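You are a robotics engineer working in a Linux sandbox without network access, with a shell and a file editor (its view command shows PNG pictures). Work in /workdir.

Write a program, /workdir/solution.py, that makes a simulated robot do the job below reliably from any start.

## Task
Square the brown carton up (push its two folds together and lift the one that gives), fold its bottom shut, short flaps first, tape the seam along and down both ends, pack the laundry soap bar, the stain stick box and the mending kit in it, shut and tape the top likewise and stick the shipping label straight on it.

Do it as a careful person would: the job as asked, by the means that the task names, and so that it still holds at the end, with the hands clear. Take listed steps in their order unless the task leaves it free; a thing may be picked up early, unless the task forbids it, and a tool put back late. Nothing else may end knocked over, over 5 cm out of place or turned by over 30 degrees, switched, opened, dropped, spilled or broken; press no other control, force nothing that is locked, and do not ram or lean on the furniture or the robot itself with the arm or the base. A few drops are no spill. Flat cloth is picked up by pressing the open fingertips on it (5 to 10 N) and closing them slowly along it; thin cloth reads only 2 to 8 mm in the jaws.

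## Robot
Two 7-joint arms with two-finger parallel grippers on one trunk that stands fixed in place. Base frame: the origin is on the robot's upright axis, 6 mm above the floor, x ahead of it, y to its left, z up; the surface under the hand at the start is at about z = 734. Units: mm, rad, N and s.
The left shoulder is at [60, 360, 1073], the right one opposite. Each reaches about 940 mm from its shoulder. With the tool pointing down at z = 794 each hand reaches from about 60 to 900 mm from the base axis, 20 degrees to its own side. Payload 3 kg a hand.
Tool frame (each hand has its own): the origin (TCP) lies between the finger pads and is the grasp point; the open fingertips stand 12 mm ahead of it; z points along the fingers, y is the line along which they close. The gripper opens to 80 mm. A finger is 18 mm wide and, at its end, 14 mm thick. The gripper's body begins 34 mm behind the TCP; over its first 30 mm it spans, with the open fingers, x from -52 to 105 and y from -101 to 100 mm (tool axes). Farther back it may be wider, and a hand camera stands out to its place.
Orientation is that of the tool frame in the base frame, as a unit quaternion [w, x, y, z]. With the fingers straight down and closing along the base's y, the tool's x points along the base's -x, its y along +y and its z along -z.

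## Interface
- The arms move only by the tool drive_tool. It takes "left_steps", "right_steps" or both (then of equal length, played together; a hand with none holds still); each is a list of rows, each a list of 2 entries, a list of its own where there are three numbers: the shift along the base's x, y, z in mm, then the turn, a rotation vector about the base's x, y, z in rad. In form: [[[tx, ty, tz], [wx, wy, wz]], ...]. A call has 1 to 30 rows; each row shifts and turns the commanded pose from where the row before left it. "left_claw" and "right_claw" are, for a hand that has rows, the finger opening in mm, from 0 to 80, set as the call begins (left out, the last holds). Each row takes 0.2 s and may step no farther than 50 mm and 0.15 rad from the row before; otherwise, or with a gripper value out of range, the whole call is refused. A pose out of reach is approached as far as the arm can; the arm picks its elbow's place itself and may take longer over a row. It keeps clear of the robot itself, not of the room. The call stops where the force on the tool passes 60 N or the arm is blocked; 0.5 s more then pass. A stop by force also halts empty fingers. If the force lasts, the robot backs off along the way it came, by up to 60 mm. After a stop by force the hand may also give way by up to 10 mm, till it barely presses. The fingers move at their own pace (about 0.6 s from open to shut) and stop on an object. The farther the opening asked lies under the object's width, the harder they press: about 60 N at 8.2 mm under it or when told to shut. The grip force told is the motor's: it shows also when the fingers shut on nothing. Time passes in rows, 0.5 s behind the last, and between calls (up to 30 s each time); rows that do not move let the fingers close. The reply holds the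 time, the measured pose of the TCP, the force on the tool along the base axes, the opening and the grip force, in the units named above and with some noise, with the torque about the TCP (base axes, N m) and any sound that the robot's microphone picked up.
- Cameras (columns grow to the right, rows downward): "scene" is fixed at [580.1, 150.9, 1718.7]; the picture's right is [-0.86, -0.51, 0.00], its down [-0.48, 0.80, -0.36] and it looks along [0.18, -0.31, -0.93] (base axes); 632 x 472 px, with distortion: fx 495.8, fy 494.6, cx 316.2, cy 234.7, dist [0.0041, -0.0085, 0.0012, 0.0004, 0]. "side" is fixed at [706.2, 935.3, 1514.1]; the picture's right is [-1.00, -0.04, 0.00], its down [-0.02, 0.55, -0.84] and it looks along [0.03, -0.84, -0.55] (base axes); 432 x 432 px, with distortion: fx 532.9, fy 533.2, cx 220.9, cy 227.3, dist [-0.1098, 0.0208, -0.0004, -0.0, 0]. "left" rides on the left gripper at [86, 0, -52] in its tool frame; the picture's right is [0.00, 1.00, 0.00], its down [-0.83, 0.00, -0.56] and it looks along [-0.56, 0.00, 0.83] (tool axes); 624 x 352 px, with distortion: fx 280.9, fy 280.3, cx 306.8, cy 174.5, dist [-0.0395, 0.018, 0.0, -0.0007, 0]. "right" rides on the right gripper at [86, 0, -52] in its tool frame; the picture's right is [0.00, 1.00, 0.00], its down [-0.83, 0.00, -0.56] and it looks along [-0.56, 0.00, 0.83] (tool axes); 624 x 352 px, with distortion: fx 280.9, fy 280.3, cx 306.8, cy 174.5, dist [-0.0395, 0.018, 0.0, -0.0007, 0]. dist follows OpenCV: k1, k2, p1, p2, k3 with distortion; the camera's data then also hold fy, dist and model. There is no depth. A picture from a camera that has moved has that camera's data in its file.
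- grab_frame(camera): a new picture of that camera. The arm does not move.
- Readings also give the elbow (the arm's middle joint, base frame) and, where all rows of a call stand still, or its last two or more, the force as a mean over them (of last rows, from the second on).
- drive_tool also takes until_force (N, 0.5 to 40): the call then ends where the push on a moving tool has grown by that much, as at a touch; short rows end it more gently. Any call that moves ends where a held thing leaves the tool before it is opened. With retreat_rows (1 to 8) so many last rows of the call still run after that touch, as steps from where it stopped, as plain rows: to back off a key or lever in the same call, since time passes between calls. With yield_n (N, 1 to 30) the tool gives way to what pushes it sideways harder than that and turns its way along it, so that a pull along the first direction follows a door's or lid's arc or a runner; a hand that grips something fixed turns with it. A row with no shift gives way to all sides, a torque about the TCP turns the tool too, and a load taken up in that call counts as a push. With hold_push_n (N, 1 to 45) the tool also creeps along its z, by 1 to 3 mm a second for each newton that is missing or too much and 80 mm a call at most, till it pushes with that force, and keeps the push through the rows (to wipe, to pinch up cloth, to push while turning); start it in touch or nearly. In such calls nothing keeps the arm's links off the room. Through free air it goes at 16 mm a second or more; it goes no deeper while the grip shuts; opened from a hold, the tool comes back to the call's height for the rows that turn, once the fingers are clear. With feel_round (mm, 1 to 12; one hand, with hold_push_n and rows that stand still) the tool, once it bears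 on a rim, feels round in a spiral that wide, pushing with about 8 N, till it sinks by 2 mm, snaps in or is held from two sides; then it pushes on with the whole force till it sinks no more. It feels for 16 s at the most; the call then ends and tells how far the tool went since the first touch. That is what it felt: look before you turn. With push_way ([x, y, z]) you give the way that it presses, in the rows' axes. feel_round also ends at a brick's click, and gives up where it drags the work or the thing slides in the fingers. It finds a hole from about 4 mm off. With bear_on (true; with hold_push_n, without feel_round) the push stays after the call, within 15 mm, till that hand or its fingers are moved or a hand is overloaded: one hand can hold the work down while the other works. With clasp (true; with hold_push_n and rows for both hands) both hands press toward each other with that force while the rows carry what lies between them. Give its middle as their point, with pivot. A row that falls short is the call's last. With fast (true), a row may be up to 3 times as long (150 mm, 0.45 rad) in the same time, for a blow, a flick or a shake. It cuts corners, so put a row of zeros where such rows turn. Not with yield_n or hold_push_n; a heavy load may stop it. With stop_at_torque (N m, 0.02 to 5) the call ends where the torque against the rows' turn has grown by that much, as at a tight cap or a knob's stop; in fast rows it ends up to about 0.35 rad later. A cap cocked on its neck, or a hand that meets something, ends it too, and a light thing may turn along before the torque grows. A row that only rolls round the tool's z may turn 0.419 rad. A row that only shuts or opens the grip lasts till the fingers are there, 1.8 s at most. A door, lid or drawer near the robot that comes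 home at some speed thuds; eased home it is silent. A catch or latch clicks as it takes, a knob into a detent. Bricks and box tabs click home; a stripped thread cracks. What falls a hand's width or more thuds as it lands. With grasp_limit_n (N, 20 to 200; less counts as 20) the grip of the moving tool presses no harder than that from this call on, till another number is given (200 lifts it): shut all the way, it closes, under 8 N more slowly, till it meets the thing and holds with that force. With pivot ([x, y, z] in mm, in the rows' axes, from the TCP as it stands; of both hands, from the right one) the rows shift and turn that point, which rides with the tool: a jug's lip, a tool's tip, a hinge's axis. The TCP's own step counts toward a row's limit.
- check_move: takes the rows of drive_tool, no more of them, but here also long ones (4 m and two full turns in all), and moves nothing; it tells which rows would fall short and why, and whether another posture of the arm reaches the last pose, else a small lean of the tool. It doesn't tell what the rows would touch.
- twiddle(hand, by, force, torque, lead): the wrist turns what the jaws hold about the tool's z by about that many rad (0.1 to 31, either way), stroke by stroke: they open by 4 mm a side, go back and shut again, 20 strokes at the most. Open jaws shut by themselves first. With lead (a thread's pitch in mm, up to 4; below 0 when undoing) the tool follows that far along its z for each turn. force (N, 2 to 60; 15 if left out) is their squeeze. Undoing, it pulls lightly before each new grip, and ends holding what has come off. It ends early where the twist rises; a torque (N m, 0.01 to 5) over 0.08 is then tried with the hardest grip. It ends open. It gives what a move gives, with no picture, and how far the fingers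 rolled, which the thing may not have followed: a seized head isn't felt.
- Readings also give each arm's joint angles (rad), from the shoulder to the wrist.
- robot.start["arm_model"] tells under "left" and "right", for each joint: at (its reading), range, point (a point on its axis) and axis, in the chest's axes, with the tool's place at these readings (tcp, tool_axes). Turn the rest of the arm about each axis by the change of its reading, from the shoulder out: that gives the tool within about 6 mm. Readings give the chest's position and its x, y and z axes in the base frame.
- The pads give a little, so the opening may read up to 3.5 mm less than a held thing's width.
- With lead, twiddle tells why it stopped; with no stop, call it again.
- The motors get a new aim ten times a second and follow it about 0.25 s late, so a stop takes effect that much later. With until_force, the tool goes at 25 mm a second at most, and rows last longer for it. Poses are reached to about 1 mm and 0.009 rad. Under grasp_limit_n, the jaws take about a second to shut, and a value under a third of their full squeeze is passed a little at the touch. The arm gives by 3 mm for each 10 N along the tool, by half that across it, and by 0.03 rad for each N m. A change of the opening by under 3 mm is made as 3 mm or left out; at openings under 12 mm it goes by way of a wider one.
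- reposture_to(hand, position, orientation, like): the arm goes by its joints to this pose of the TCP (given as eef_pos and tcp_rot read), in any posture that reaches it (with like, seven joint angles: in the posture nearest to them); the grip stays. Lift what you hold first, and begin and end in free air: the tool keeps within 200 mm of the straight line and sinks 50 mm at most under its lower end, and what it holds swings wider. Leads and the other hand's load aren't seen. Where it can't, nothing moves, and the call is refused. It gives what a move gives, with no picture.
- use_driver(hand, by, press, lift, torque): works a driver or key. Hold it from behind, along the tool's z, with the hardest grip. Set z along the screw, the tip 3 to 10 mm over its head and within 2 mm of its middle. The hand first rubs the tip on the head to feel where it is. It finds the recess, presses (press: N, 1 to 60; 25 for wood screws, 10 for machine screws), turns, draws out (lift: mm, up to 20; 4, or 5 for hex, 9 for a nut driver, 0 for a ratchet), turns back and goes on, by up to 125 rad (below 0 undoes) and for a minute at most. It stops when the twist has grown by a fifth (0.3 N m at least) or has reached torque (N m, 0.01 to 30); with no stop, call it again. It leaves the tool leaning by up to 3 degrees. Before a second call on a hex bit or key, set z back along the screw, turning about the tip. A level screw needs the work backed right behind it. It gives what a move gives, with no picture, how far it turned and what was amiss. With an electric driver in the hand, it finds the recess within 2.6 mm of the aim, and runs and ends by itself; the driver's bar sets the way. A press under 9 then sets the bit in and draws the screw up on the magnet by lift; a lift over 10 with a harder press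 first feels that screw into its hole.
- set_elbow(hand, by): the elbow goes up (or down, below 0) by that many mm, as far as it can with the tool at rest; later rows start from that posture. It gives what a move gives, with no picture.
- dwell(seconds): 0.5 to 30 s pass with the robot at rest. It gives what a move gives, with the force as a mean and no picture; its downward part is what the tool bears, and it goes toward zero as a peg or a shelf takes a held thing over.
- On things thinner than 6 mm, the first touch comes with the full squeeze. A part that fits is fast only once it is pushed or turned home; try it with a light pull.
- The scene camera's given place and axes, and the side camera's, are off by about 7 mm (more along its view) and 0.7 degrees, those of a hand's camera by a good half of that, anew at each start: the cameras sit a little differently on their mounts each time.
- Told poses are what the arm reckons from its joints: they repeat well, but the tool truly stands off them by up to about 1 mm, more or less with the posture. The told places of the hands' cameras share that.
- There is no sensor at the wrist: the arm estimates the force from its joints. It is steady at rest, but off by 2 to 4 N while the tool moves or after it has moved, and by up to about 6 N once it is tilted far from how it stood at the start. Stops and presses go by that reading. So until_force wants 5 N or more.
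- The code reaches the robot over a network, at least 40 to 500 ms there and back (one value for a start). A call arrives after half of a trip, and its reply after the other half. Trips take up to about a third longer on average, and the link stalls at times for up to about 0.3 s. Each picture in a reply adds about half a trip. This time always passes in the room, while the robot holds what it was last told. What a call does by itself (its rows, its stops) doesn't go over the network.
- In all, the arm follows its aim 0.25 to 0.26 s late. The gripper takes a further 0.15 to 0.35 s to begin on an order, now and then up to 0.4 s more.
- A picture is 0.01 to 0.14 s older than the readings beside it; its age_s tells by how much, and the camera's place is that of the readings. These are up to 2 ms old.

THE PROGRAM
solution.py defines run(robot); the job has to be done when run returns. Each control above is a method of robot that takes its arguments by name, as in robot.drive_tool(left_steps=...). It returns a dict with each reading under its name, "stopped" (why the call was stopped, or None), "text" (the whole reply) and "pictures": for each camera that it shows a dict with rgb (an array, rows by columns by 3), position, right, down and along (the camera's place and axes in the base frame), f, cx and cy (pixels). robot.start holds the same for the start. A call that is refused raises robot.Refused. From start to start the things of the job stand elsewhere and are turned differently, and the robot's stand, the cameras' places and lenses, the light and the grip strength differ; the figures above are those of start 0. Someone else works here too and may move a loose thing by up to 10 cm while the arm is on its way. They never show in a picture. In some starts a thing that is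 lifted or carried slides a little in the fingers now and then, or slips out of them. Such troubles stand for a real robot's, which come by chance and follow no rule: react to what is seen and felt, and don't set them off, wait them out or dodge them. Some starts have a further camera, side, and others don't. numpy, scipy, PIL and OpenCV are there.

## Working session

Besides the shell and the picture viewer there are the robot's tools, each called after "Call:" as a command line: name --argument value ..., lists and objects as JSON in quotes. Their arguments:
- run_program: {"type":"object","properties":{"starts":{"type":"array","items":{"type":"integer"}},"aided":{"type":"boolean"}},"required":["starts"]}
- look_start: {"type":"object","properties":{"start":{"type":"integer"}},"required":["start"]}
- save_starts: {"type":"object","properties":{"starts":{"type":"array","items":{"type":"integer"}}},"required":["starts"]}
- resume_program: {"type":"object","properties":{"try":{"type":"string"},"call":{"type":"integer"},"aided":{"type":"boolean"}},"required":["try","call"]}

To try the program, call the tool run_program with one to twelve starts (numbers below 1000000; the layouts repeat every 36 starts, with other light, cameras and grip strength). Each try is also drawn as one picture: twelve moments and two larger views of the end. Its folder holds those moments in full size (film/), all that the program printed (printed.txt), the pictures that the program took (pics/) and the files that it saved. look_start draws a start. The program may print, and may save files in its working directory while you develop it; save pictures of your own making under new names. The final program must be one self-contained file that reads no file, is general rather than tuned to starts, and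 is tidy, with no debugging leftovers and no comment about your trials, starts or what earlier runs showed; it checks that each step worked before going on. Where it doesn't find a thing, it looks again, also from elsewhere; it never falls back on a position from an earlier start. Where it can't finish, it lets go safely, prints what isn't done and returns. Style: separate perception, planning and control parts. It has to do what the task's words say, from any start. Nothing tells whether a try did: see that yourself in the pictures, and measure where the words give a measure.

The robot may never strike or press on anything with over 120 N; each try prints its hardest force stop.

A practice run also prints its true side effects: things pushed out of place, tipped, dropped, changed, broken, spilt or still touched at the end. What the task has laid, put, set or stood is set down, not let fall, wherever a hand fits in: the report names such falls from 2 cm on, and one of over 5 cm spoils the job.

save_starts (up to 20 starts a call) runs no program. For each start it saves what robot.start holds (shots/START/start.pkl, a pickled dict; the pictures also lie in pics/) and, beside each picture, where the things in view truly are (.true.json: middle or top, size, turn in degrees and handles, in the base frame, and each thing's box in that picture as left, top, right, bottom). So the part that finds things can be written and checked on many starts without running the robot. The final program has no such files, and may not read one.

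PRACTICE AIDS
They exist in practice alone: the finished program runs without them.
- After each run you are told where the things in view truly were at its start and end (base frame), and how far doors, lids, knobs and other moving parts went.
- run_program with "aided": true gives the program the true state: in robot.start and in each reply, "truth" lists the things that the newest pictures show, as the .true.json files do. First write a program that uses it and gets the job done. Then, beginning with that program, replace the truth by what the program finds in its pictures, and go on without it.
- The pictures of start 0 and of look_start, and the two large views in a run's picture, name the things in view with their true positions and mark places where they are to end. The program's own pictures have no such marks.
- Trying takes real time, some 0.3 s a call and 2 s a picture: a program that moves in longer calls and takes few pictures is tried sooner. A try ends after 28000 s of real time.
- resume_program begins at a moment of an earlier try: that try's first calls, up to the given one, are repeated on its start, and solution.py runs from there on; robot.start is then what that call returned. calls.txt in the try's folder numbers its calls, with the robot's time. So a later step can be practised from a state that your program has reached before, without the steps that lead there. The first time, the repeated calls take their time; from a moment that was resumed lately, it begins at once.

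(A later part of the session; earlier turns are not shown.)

```bash
cd /workdir && cat src/30_control.py src/40_job.py
```

```text
# ----------------------------------------------------------------------------
# Control: moving the arms, and pointing their cameras
# ----------------------------------------------------------------------------

class Stopped(Failure):
    """A move ended before its goal."""


def along(way, part):
    place = part * (len(way) - 1)
    k = min(int(place), len(way) - 2)
    return way[k].toward(way[k + 1], place - k)


def rows_between(start, goal, step, twist):
    return max(np.linalg.norm(goal.p - start.p) / step, np.linalg.norm(rotvec(goal.R @ start.R.T)) / twist)


class Arms:
    """Drives the hands through poses and keeps the latest readings."""

    STIFFNESS = 3.

    def __init__(self, robot, planner):
        self.robot, self.planner, self.scene = robot, planner, planner.scene
        self.reading = robot.start
        self.aim = {hand: self.pose(hand) for hand in HANDS}
        self.heard = ""

    def pose(self, hand):
        w, x, y, z = self.reading[hand + "_tcp_rot"]
        return Pose(self.reading[hand + "_eef_pos"], Rotation.from_quat((x, y, z, w)).as_matrix())

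    def force(self, hand):
        return vec(*self.reading[hand + "_force"])

    def joints(self, hand):
        return vec(*self.reading[hand + "_joint angles"])

    def gap(self, hand):
        return self.reading[hand + "_finger_gap"]

    def squeeze(self, hand):
        return self.reading[hand + "_grasp_force"]

    def _note(self, reading):
        self.reading = reading
        self.heard += " ".join(line for line in reading["text"].splitlines() if line.startswith("heard"))

    def _on_aim(self, hand):
        return rows_between(self.pose(hand), self.aim[hand], 7 + .7 * np.linalg.norm(self.force(hand)), .12) < 1

    def move(self, ways, step=45., twist=.14, rest=0, jaws=None, **options):
        """Takes the hands together through their poses; tells whether until_force ended the move."""
        passed = {hand: [self.aim[hand]] for hand in ways}
        for goals in zip(*ways.values()):
            count = max(rows_between(passed[hand][-1], goal, step, twist) for hand, goal in zip(ways, goals))
            parts = np.linspace(0, 1, max(int(np.ceil(count - 1e-3)), 1) + 1)[1:]
            for hand, goal in zip(ways, goals):
                passed[hand] += [passed[hand][-1].toward(goal, part) for part in parts]
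        rows = {hand: [[(b.p - a.p).tolist(), rotvec(b.R @ a.R.T).tolist()] for a, b in zip(poses, poses[1:])]
                + [[[0, 0, 0], [0, 0, 0]]] * rest for hand, poses in passed.items()}
        options.update({hand + "_claw": float(gap) for hand, gap in (jaws or {}).items()})
        for first in range(0, max(map(len, rows.values())), 30):
            self._note(self.robot.drive_tool(**{hand + "_steps": rows[hand][first:first + 30] for hand in ways}, **options))
            self.aim.update({hand: poses[:first + 31][-1] for hand, poses in passed.items()})
            reason = self.reading["stopped"]
            if reason or not all(map(self._on_aim, ways)):
                self.aim.update({hand: self.pose(hand) for hand in ways})
                if reason and "until_force" in options:
                    return True
                raise Stopped(reason or "a hand fell short of its goal")
        return False

    def go(self, hand, *poses, **options):
        return self.move({hand: poses}, **options)

    def shift(self, hands, by, **options):
        return self.move({hand: [self.aim[hand] + by] for hand in hands}, **options)

    def jaws(self, hand, gap, limit=200):
        self.go(hand, self.aim[hand], jaws={hand: gap}, rest=2, grasp_limit_n=limit)

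    def wait(self, seconds):
        for _ in range(int(np.ceil(seconds / 30))):
            self._note(self.robot.dwell(seconds=max(seconds / np.ceil(seconds / 30), .5)))

    def press(self, hand, force, reach):
        """Goes down in small steps, from just above a thing, until it bears that force."""
        free, start = self.force(hand)[2], self.aim[hand].p[2]
        while self.force(hand)[2] - free < force:
            if start - self.aim[hand].p[2] >= reach:
                return False
            self.shift([hand], -Z * max((force + free - self.force(hand)[2]) / self.STIFFNESS, .7), rest=2)
        return True

    def _reposture(self, hand, pose, joints):
        x, y, z, w = Rotation.from_matrix(pose.R).as_quat()
        try:
            self._note(self.robot.reposture_to(hand=hand, position=pose.p.tolist(), orientation=[w, x, y, z], like=joints.tolist()))
        except self.robot.Refused:
            return False
        self.aim[hand] = self.pose(hand)
        return True

    def obstacles(self, moving, without=()):
        """The things on the table and the hands that stand still."""
        shapes = (((-55, -101, -260), (60, 101, -37)), ((0, -20, -90), (114, 20, -50)), ((-9, -55, -40), (9, 55, 12)))
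        return self.scene.obstacles(*without) + [Box(self.aim[hand], *shape) for hand in HANDS if hand not in moving for shape in shapes]

    def travel(self, *strokes, above=0., without=(), twist=.14, open_jaws=True):
        """Takes hands through free air to the start of their strokes, or to that far above it."""
        strokes = {stroke.hand: stroke._replace(poses=[stroke.poses[0] + Z * above, *stroke.poses]) for stroke in strokes}
        obstacles = self.obstacles(strokes, without)
        routes = {hand: self.planner.route(stroke, self.aim[hand], self.joints(hand), obstacles) for hand, stroke in strokes.items()}
        count = max(sum(rows_between(a, b, 42, .93 * twist) for a, b in zip(way, way[1:])) for way, _ in routes.values())
        parts = np.linspace(0, 1, int(count) + 2)
        jaws = {hand: stroke.gap for hand, stroke in strokes.items() if open_jaws}
        try:
            self.move({hand: [along(way, part) for part in parts] for hand, (way, _) in routes.items()}, 49, 1.06 * twist, jaws=jaws)
        except Stopped:
            if self.reading["stopped"] or not all([self._reposture(hand, way[-1], joints) for hand, (way, joints) in routes.items()]):
                raise
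        for hand, (way, joints) in routes.items():
            if np.abs(self.joints(hand) - joints).max() > .5:
                self._reposture(hand, way[-1], joints)
            self.aim[hand] = self.pose(hand)
        self.move({hand: stroke.poses[:1] for hand, stroke in strokes.items()}, 30, rest=1)

    def parking(self, hand):
        return Stroke(hand, [Pose((380, {"left": 460, "right": -600}[hand], self.scene.table + 330), DOWN)])

    def park(self, *hands):
        self.travel(*map(self.parking, hands))


class Eyes:
    """Keeps the scene up to date from the hands' cameras."""

    def __init__(self, robot, arms):
        self.robot, self.arms, self.planner, self.scene = robot, arms, arms.planner, arms.scene
        self.mounts = {hand: np.zeros(6) for hand in HANDS}
        self.chroma = {}

    def snap(self, hand):
        picture = self.robot.grab_frame(camera=hand)["pictures"][hand]
        view = View(picture, self.mounts[hand], self.arms.gap(hand), self.chroma.get(hand))
        self.chroma[hand] = view.chroma
        return view

    def look(self, target, azimuths, pitch, distance):
        """Views of the target; azimuths names the hands, each with its ways of looking, best first."""
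        obstacles = self.arms.obstacles(azimuths)
        strokes = [self.planner.viewpoint(hand, target, ways, pitch, distance, obstacles) for hand, ways in azimuths.items()]
        strokes = [stroke for stroke in strokes if stroke]
        if strokes:
            self.arms.travel(*strokes)
        return [self.snap(stroke.hand) for stroke in strokes]

    def survey(self):
        """Finds the table and the things on it, and learns how the cameras sit on their mounts."""
        scene, views = self.scene, []
        for x, spread, yaw, tilt in SURVEY:
            rotations = {hand: turn(-Z * SIDE[hand] * rad(yaw)) @ turn(Y * rad(tilt)) @ DOWN for hand in HANDS}
            middle = scene.poses[CARTON].p[1] - 70 if CARTON in scene.poses else -150
            self.arms.travel(*[Stroke(hand, [Pose((x, middle + SIDE[hand] * spread, scene.table + 300), rotations[hand])]) for hand in HANDS])
            views += map(self.snap, HANDS)
            if CARTON not in scene.poses:
                scene.poses.update((CARTON, pose) for pose in (find_flat_carton([view], scene.table) for view in views[-2:]) if pose)
        if CARTON not in scene.poses:
            raise Failure("the carton was not found")
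        self._take_stock(views, 12)
        scene.table = self._touch_table(views)
        self._take_stock(views, .3)
        for name in (GUN, LABEL, *GOODS):
            if name not in scene.poses:
                self.seek(name)

    def _take_stock(self, views, height_doubt):
        scene = self.scene
        scene.poses[CARTON] = calibrate(views, list(self.mounts.values()), scene.poses[CARTON], scene.table, height_doubt)
        scene.table = scene.poses[CARTON].p[2]
        scene.top = find_table_top(views, scene.table)
        if scene.top is None:
            raise Failure("the table was not found")
        found = {name: find(name, views, scene.table) for name in (BOARD, GUN, LABEL, *GOODS)}
        scene.poses.update((name, pose) for name, pose in found.items() if pose)

    def _touch_table(self, views):
        plan = self.planner.table_touch(lambda points: ground_map(views, "table", points).min() > .6)
        if plan is None:
            raise Failure("no bare spot of the table is in reach")
        hand = plan.strokes[0].hand
        self.arms.travel(plan.strokes[0], above=35)
        self.arms.shift([hand], -22 * Z, step=6, rest=1)
        if not self.arms.shift([hand], -35 * Z, step=2.5, until_force=6):
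            raise Failure("the table was not felt")
        height = self.arms.pose(hand).p[2] - FINGERTIP
        self.arms.shift([hand], 60 * Z, step=20)
        return height

    def update(self, views, *names):
        """Takes the things' places from the views; tells whether any has moved."""
        moved = False
        for name in names:
            known = self.scene.poses[name]
            if in_sight(name, known, views):
                found = track(name, known, views) or find(name, views, self.scene.table)
                if found:
                    self.scene.poses[name] = found
                else:
                    self.seek(name)
                moved |= not found or np.linalg.norm(found.p - known.p) > 7 or abs(wrap(found.yaw - known.yaw, np.pi)) > .12
        return moved

    def seek(self, name):
        """Looks for a thing from one place after another."""
        scene, hand = self.scene, "right" if name in (GUN, CARTON) else "left"
        middle = scene.poses[name].p if name in scene.poses else scene.poses[CARTON].p + Y * SIDE[hand] * 300
        self.arms.park(*set(HANDS) - {hand})
        for shift, azimuth, pitch, distance in SEARCH:
            views = self.look(middle + vec(*shift, 0), {hand: (azimuth, azimuth / 2, 0)}, pitch, distance)
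            found = find(name, views, scene.table)
            if found:
                scene.poses[name] = found
                return
        raise Failure(f"the {name} was not found")

    def round_carton(self, height):
        """A view of the carton from each hand's side."""
        return self.look(self.scene.poses[CARTON].p + Z * height, {"left": (-50, -35, -65), "right": (50, 35, 65)}, 48, 430)

    def measure_standing(self, height, long_flaps=(), short_flaps=()):
        """Updates the standing carton's place from new views; the flaps' angles are as expected."""
        for _ in range(2):
            views = self.round_carton(height / 2 + 30)
            found = fit_standing(views, self.scene.poses[CARTON], height, long_flaps, short_flaps)
            if found:
                top = height + FLAP * cos(min(found.long_flaps, default=90))
                self.scene.set_carton(found.pose, (2 * HALF_LONG, 2 * HALF_WIDE, top))
                return found, views
        raise Failure("the carton does not stand as it should")


# ----------------------------------------------------------------------------
# The job
# ----------------------------------------------------------------------------

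def needed(plan, what):
    if plan is None:
        raise Failure(f"no way was found to {what}")
    return plan


def both(frame, pose_of, stations):
    return {hand: [frame @ pose_of(hand, station) for station in stations] for hand in HANDS}


class Job:
    def __init__(self, robot):
        self.scene = Scene()
        self.planner = Planner(robot.start, self.scene)
        self.arms = Arms(robot, self.planner)
        self.eyes = Eyes(robot, self.arms)
        self.gun_home = None
        self.packer = None

    @property
    def carton(self):
        return self.scene.poses[CARTON]

    def steps(self):
        return [("find the things", self.eyes.survey),
                ("square the carton up", self.square_up),
                ("stand it bottom up", self.stand_up),
                ("fold the bottom's short flaps", lambda: self.fold_short_flaps(OPEN_HEIGHT)),
                ("fold the bottom's long flaps", lambda: self.fold_long_flaps(OPEN_HEIGHT)),
                ("tape the bottom", lambda: self.tape(OPEN_HEIGHT)),
                ("turn the carton over", self.turn_over),
                ("pack the goods", self.pack),
                ("fold the top's short flaps", lambda: self.fold_short_flaps(SHUT_HEIGHT)),
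                ("fold the top's long flaps", lambda: self.fold_long_flaps(SHUT_HEIGHT)),
                ("tape the top", lambda: self.tape(SHUT_HEIGHT)),
                ("stick the label on", self.stick_label)]

    # Sliding things along the table

    def drag(self, stroke, force):
        self.arms.travel(stroke, *[self.arms.parking(hand) for hand in HANDS if hand != stroke.hand], above=40)
        self.arms.go(stroke.hand, stroke.poses[0] + 3 * Z, step=8, rest=2)
        if self.arms.press(stroke.hand, force, 14):
            self.arms.shift([stroke.hand], stroke.poses[-1].p - stroke.poses[0].p, step=10)
        self.arms.shift([stroke.hand], 60 * Z, step=20)

    def make_room(self):
        """Shifts the flat carton, and what else is in the way, till the hands fit beside its folds."""
        for _ in range(5):
            plan = self.planner.squaring([0 * X])
            if plan:
                return plan
            in_the_way, plan = self.planner.making_room()
            for name in in_the_way:
                if name == GUN:
                    self.lay_gun_aside(plan.strokes)
                else:
                    self.drag(needed(self.planner.dragging_aside(name, plan.strokes), f"move the {name} aside").strokes[0], 4)
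                    self.eyes.seek(name)
            if not in_the_way:
                self.drag(needed(self.planner.flat_carton_press(plan.option[0]), "shift the carton").strokes[0], 6)
                self.scene.poses[CARTON] = self.carton @ Pose(plan.option[0])
            self.look_over_flat_carton()
        raise Failure("no room could be made beside the carton's folds")

    def look_over_flat_carton(self):
        self.arms.travel(*[Stroke(hand, [viewing(self.carton(0, y, 0), 0, 66, 360)]) for hand, y in zip(HANDS, (130, -270))])
        self.eyes.update([self.eyes.snap(hand) for hand in HANDS], CARTON, GUN, *GOODS)

    # Squaring

    def square_up(self):
        for _ in range(5):
            plan = self.make_room()
            self.arms.travel(*plan.strokes[1:3], above=110)
            if not self.eyes.update([self.eyes.snap(hand) for hand in HANDS], CARTON, GUN, *GOODS):
                self.open_out(*plan.option[1:])
                return self.set_creases()
        raise Failure("the things round the carton do not stay put")

    def open_out(self, x, slide):
        """Pushes the folds together and lifts the right one till the walls stand upright."""
        def folds(angles, off=0.):
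            return both(self.carton, lambda hand, angle: raising(x, angle, slide, off)[hand], angles)

        self.arms.move({hand: [way[0] + 12 * Z] for hand, way in folds([2], 16).items()}, step=12)
        self.arms.move(folds([2], 16), step=4)
        self.arms.move(folds([2]), step=3)
        self.arms.move(folds(np.linspace(4, 90, 36)), rest=1)
        self.scene.set_carton(self.carton @ Pose(-Y * slide), Planner.TUBE)
        self.arms.go("right", self.carton @ racking(90), step=4, twist=.06, rest=2)
        self.arms.shift(["left"], self.carton.R @ vec(0, 12, 12), step=6)
        self.arms.shift(["left"], self.carton.R @ vec(0, 30, 110), step=25)
        self.arms.shift(["left"], self.carton.R @ vec(-60, 150, 80))

    def set_creases(self):
        """Racks the tube past square, for as long as it takes to rest square."""
        hold = 5
        for _ in range(4):
            self.arms.go("right", *[self.carton @ racking(angle) for angle in range(95, 136, 5)], step=10)
            self.arms.wait(hold)
            self.arms.go("right", *[self.carton @ racking(angle, 0, 6) for angle in range(130, 59, -10)], step=12)
            self.arms.shift(["right"], self.carton.R @ vec(0, -15, 60), step=20)
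            pose, angle = needed(fit_tube(self.eyes.round_carton(80), self.carton), "see the opened carton")
            self.scene.set_carton(pose, Planner.TUBE)
            if angle > 86:
                return
            hold = 60
            self.arms.travel(Stroke("right", [pose @ racking(angle, 8, 45)]), self.arms.parking("left"))
            self.arms.go("right", pose @ racking(angle, 4, 12), step=10)
            self.arms.go("right", pose @ racking(angle, 4), *[pose @ racking(a) for a in np.linspace(angle, 90, 3)], step=4)
        raise Failure("the carton does not stay square")

    # Turning the carton

    def tumble(self, plan, size):
        """Clasps the carton between the hands, gives it a quarter turn and sets it down."""
        goal, way, contact, roll = plan.option
        grip = Pose(contact, turn(Y * rad(roll)))
        resting = tumbling(self.carton, goal, size, way, 0)

        def clasp(middles, off):
            return {hand: [middle @ grip @ clasping(hand, size[1] / 2 + off) for middle in middles] for hand in HANDS}

        def squeeze():
            return (self.arms.force("left") - self.arms.force("right")) @ self.carton.R[:, 1] / 2

        self.arms.travel(*plan.strokes[1:3])
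        self.arms.move(clasp(resting[:1], 6), step=6, rest=2)
        free = squeeze()
        for off in range(-5, -18, -2):
            self.arms.move(clasp(resting[:1], off), step=3, rest=2)
            if squeeze() - free > 6.5:
                break
        else:
            raise Failure("the hands do not get hold of the carton")
        self.arms.move(clasp(tumbling(self.carton, goal, size, way, 20), off), step=20, twist=.09)
        self.arms.move(clasp([resting[-1] + -1.5 * Z], off), step=3)
        self.arms.move(clasp([resting[-1] + -1.5 * Z], 22), step=5)
        self.scene.set_carton(goal, size[::-1])

    def stand_up(self):
        self.tumble(needed(self.planner.standing_up(), "stand the carton up"), Planner.TUBE)
        self.scene.set_carton(self.carton @ flat(0, 0, 0, np.pi / 2), Planner.STANDING + FLAP * Z)
        self.eyes.measure_standing(OPEN_HEIGHT, (0, 0), (0, 0))

    def turn_over(self):
        plan = needed(self.planner.flipping(0), "turn the carton over")
        self.tumble(plan, Planner.STANDING)
        self.tumble(needed(self.planner.flipping(1, plan.option[1]), "turn the carton over"), Planner.STANDING[::-1])
        self.eyes.measure_standing(SHUT_HEIGHT, (0, 0), (0, 0))
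        goal, self.packer = needed(self.planner.packing_place(), "reach into the carton").option
        self.swing_to(goal, SHUT_HEIGHT)
        self.eyes.measure_standing(SHUT_HEIGHT, (0, 0), (0, 0))

    def swing_to(self, goal, height):
        """Slides and turns the standing carton by one of its raised long flaps."""
        stroke = needed(self.planner.turning(goal, height), "turn the carton round").strokes[0]
        hand = stroke.hand
        self.arms.travel(stroke, *[self.arms.parking(other) for other in HANDS if other != hand], above=55)
        self.arms.go(hand, stroke.poses[0], step=15)
        self.arms.jaws(hand, 0, limit=25)
        self.arms.go(hand, *stroke.poses, step=18, twist=.1)
        self.arms.jaws(hand, 40)
        self.arms.shift([hand], 60 * Z, step=25)
        self.scene.poses[CARTON] = goal

    # Flaps

    def fold_short_flaps(self, height):
        facing = {hand: self.planner.short_flap_facing(hand, self.carton) for hand in HANDS}

        def flaps(angles):
            return both(self.carton, lambda hand, angle: on_short_flap(hand, facing[hand], height, angle), angles)

        self.arms.travel(*[Stroke(hand, way) for hand, way in flaps((-25, 90, 160)).items()], above=75)
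        self.arms.move(flaps([-25]), step=20)
        self.arms.move(flaps(np.linspace(-10, 158, 22)))
        self.arms.wait(5)
        self.arms.move(flaps(range(145, 54, -15)))
        self.arms.shift(HANDS, 90 * Z, step=25)
        self.eyes.measure_standing(height, (0, 0))

    def fold_long_flaps(self, height):
        def flaps(angles, radius=55):
            return both(self.carton, lambda hand, angle: on_long_flap(hand, height, angle, radius), angles)

        self.swing_to(needed(self.planner.taping_place(height), "tape the carton").option, height)
        self.eyes.measure_standing(height, (0, 0))
        self.arms.travel(*[Stroke(hand, way, 60) for hand, way in flaps((-28, 95), 65).items()])
        self.arms.move(flaps(range(-10, 31, 8), 62), rest=2)
        self.arms.move(flaps(np.linspace(38, 97, 9)), rest=2)
        self.arms.wait(15)
        self.arms.move(flaps(range(85, 9, -15)))
        self.arms.shift(HANDS, 60 * Z, step=25)
        self.eyes.measure_standing(height, (50, 50))

    # Tape

    def take_gun(self):
        """Grips the gun by its handle and lifts it; gives the hand's pose in the gun's frame."""
        for _ in range(5):
            plan = needed(self.planner.gun_grip(), "take the tape gun")
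            self.arms.travel(plan.strokes[0])
            if self.eyes.update([self.eyes.snap("right")], GUN):
                self.gun_home = None
                continue
            grip = self.scene.poses[GUN] @ plan.option
            self.arms.go("right", grip + 45 * Z, grip, step=12)
            self.arms.jaws("right", 0)
            if 16 < self.arms.gap("right") < 28:
                self.gun_home = self.gun_home or self.scene.poses[GUN]
                self.arms.shift(["right"], 90 * Z, step=20)
                return plan.option
            self.arms.jaws("right", 56)
            self.arms.shift(["right"], 90 * Z, step=20)
        raise Failure("the tape gun could not be gripped")

    def put_gun(self, place, hold):
        stroke = Stroke("right", [place @ hold], 22, carried(GUN_BALLS, hold.inverse()))
        self.arms.travel(stroke, above=50, without=[GUN], twist=.11, open_jaws=False)
        self.arms.go("right", place @ hold + 10 * Z, step=12)
        self.arms.go("right", place @ hold + -1 * Z, step=3)
        self.arms.jaws("right", 56)
        self.arms.shift(["right"], 90 * Z, step=25)
        self.scene.poses[GUN] = place

    def lay_gun_aside(self, strokes):
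        hold, gun = self.take_gun(), self.scene.poses[GUN]
        places = [gun + distance * vec(-.3, -1, 0) for distance in range(20, 131, 10)]
        self.put_gun(next((place for place in places if self.planner.room_left_by(GUN, place, strokes) > 20), places[-1]), hold)

    def tape(self, height):
        arms, top = self.arms, self.carton + Z * height

        def roll(stations, step):
            arms.go("right", *[top @ gun_at(*station) @ hold for station in stations], step=step, twist=.05, rest=2)

        arms.travel(Stroke("left", [top @ straddling(0), top @ steadying(0)]), arms.parking("right"), above=95)
        arms.go("left", top @ straddling(10), step=10)
        arms.go("left", top @ straddling(-11), step=4, rest=2)
        self.scene.set_carton(self.carton, (2 * HALF_LONG, 2 * HALF_WIDE, height))
        hold = self.take_gun()
        place = self.scene.poses[GUN]
        stroke = self.planner.tape_stroke(self.carton, height, hold)
        arms.travel(stroke, without=[GUN], twist=.11, open_jaws=False)
        roll(TAPE_APPROACH, 25)
        roll(TAPE_UP, 4)
        arms.go("left", top @ straddling(15), top @ straddling(40) + top.R @ vec(0, 70, 0), top @ steadying(25), jaws={"left": 60}, step=20)
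        arms.go("left", top @ steadying(-4), step=5, rest=2)
        roll(TAPE_ALONG, 9)
        roll(TAPE_DOWN, 4)
        arms.heard = ""
        roll(TAPE_CUT, 5)
        roll(TAPE_LEAVE[:1], 5)
        roll(TAPE_LEAVE[1:], 25)
        if "snap" not in arms.heard:
            raise Failure("the tape was not cut")
        self.put_gun(place if height == OPEN_HEIGHT else self.gun_home, hold)
        arms.shift(["left"], 60 * Z, step=20)
        self.eyes.measure_standing(height)

    # Packing

    def pack(self):
        waiting = list(GOODS)
        for _ in range(14):
            if not waiting:
                return
            names = waiting[:-1] or waiting
            plans = {name: self.planner.good_grip(self.packer, name) for name in names}
            name = next((name for name in names if plans[name]), None)
            if name is None:
                self.drag(needed(self.planner.dragging_free(self.packer, names[0]), f"take the {names[0]}").strokes[0], 4)
                self.eyes.seek(names[0])
            elif self.take_good(name, plans[name], waiting) and self.stow(name, plans[name].option[1]):
                waiting.remove(name)
                del self.scene.poses[name]
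        raise Failure("not packed: " + ", ".join(waiting))

    def take_good(self, name, plan, loose):
        hand, (end, lean) = self.packer, plan.option
        self.arms.travel(plan.strokes[0], *[self.arms.parking(other) for other in HANDS if other != hand])
        known = self.scene.poses[name]
        if self.eyes.update([self.eyes.snap(hand)], *loose):
            return False
        pose = self.scene.poses[name]
        grip = flat(*pose.p, known.yaw + wrap(pose.yaw - known.yaw, np.pi) + end) @ holding_good(name, lean)
        self.arms.go(hand, grip + 45 * Z, grip, step=10)
        held = self.grip_gently(hand, GOODS[name][1], name == SOAP)
        if not held:
            self.arms.jaws(hand, GOODS[name][1] + 12)
        self.arms.shift([hand], 40 * Z, step=10)
        return held

    def grip_gently(self, hand, width, firm):
        """Closes the jaws bit by bit till they just hold, so that a light box is not dented."""
        if firm:
            self.arms.jaws(hand, width - 2.5)
            return self.arms.squeeze(hand) > 8
        ask = width + 1
        for _ in range(10):
            self.arms.jaws(hand, width + 4.5)
            self.arms.jaws(hand, ask)
            force, gap = self.arms.squeeze(hand), self.arms.gap(hand)
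            if force > 4:
                return True
            if gap < width - 3:
                break
            ask = gap - .65 if force < .5 else gap + force / 10 - .55
        return False

    def stow(self, name, lean):
        hand, size = self.packer, GOODS[name]
        way = [self.carton @ stowing(name, up) for up in (215, 20, 0)]
        load = carried(edge_balls(size, 0), holding_good(name, lean).inverse())
        self.arms.travel(Stroke(hand, way, size[1], load), without=[name], twist=.11, open_jaws=False)
        self.eyes.snap(hand)
        self.arms.go(hand, way[1], step=9)
        self.arms.go(hand, way[2], step=3, rest=2)
        self.arms.jaws(hand, size[1] + 7)
        self.arms.go(hand, way[0], step=12)
        self.eyes.snap(hand)
        return True

    # Label

    def stick_label(self):
        arms = self.arms
        self.eyes.seek(LABEL)
        plan = needed(self.planner.labelling(), "take the label")
        (hand, swing), stroke = plan.option, plan.strokes[0]
        peel = [self.scene.poses[LABEL] @ pose for pose in peeling(swing)]
        spot = self.planner.label_spot(1)
        lay = [spot @ pose for pose in laying(swing)]
        arms.travel(stroke, *[arms.parking(other) for other in HANDS if other != hand])
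        arms.go(hand, peel[1], step=8)
        arms.jaws(hand, 0, limit=25)
        arms.go(hand, *peel[2:], step=5)
        arms.travel(Stroke(hand, lay, 0, LABEL_BALLS), twist=.1, open_jaws=False)
        self.eyes.snap(hand)
        arms.go(hand, *lay, step=4, rest=2)
        arms.jaws(hand, 14)
        arms.shift([hand], -25 * lay[-1].R[:, 2], step=4)
        arms.shift([hand], 50 * Z, step=15)
        arms.travel(Stroke(hand, [spot @ pressing(X * 38, 0)], 24), above=30)
        for x in (38, 0, -38):
            arms.go(hand, spot @ pressing(vec(x, 0, 18), 0), step=20)
            arms.go(hand, spot @ pressing(vec(x, 0, -5), 0), step=5, rest=2)
            arms.go(hand, spot @ pressing(vec(x, 0, 18), 0), step=20)
        self.eyes.measure_standing(SHUT_HEIGHT)

    def withdraw(self):
        self.arms.park(*HANDS)


def run(robot):
    job = Job(robot)
    steps = job.steps()
    for done, (_, step) in enumerate(steps):
        try:
            step()
        except (Failure, robot.Refused) as trouble:
            print(f"Stopped: {trouble}. Not done: " + "; ".join(name for name, _ in steps[done:]) + ".")
            break
    job.withdraw()
```

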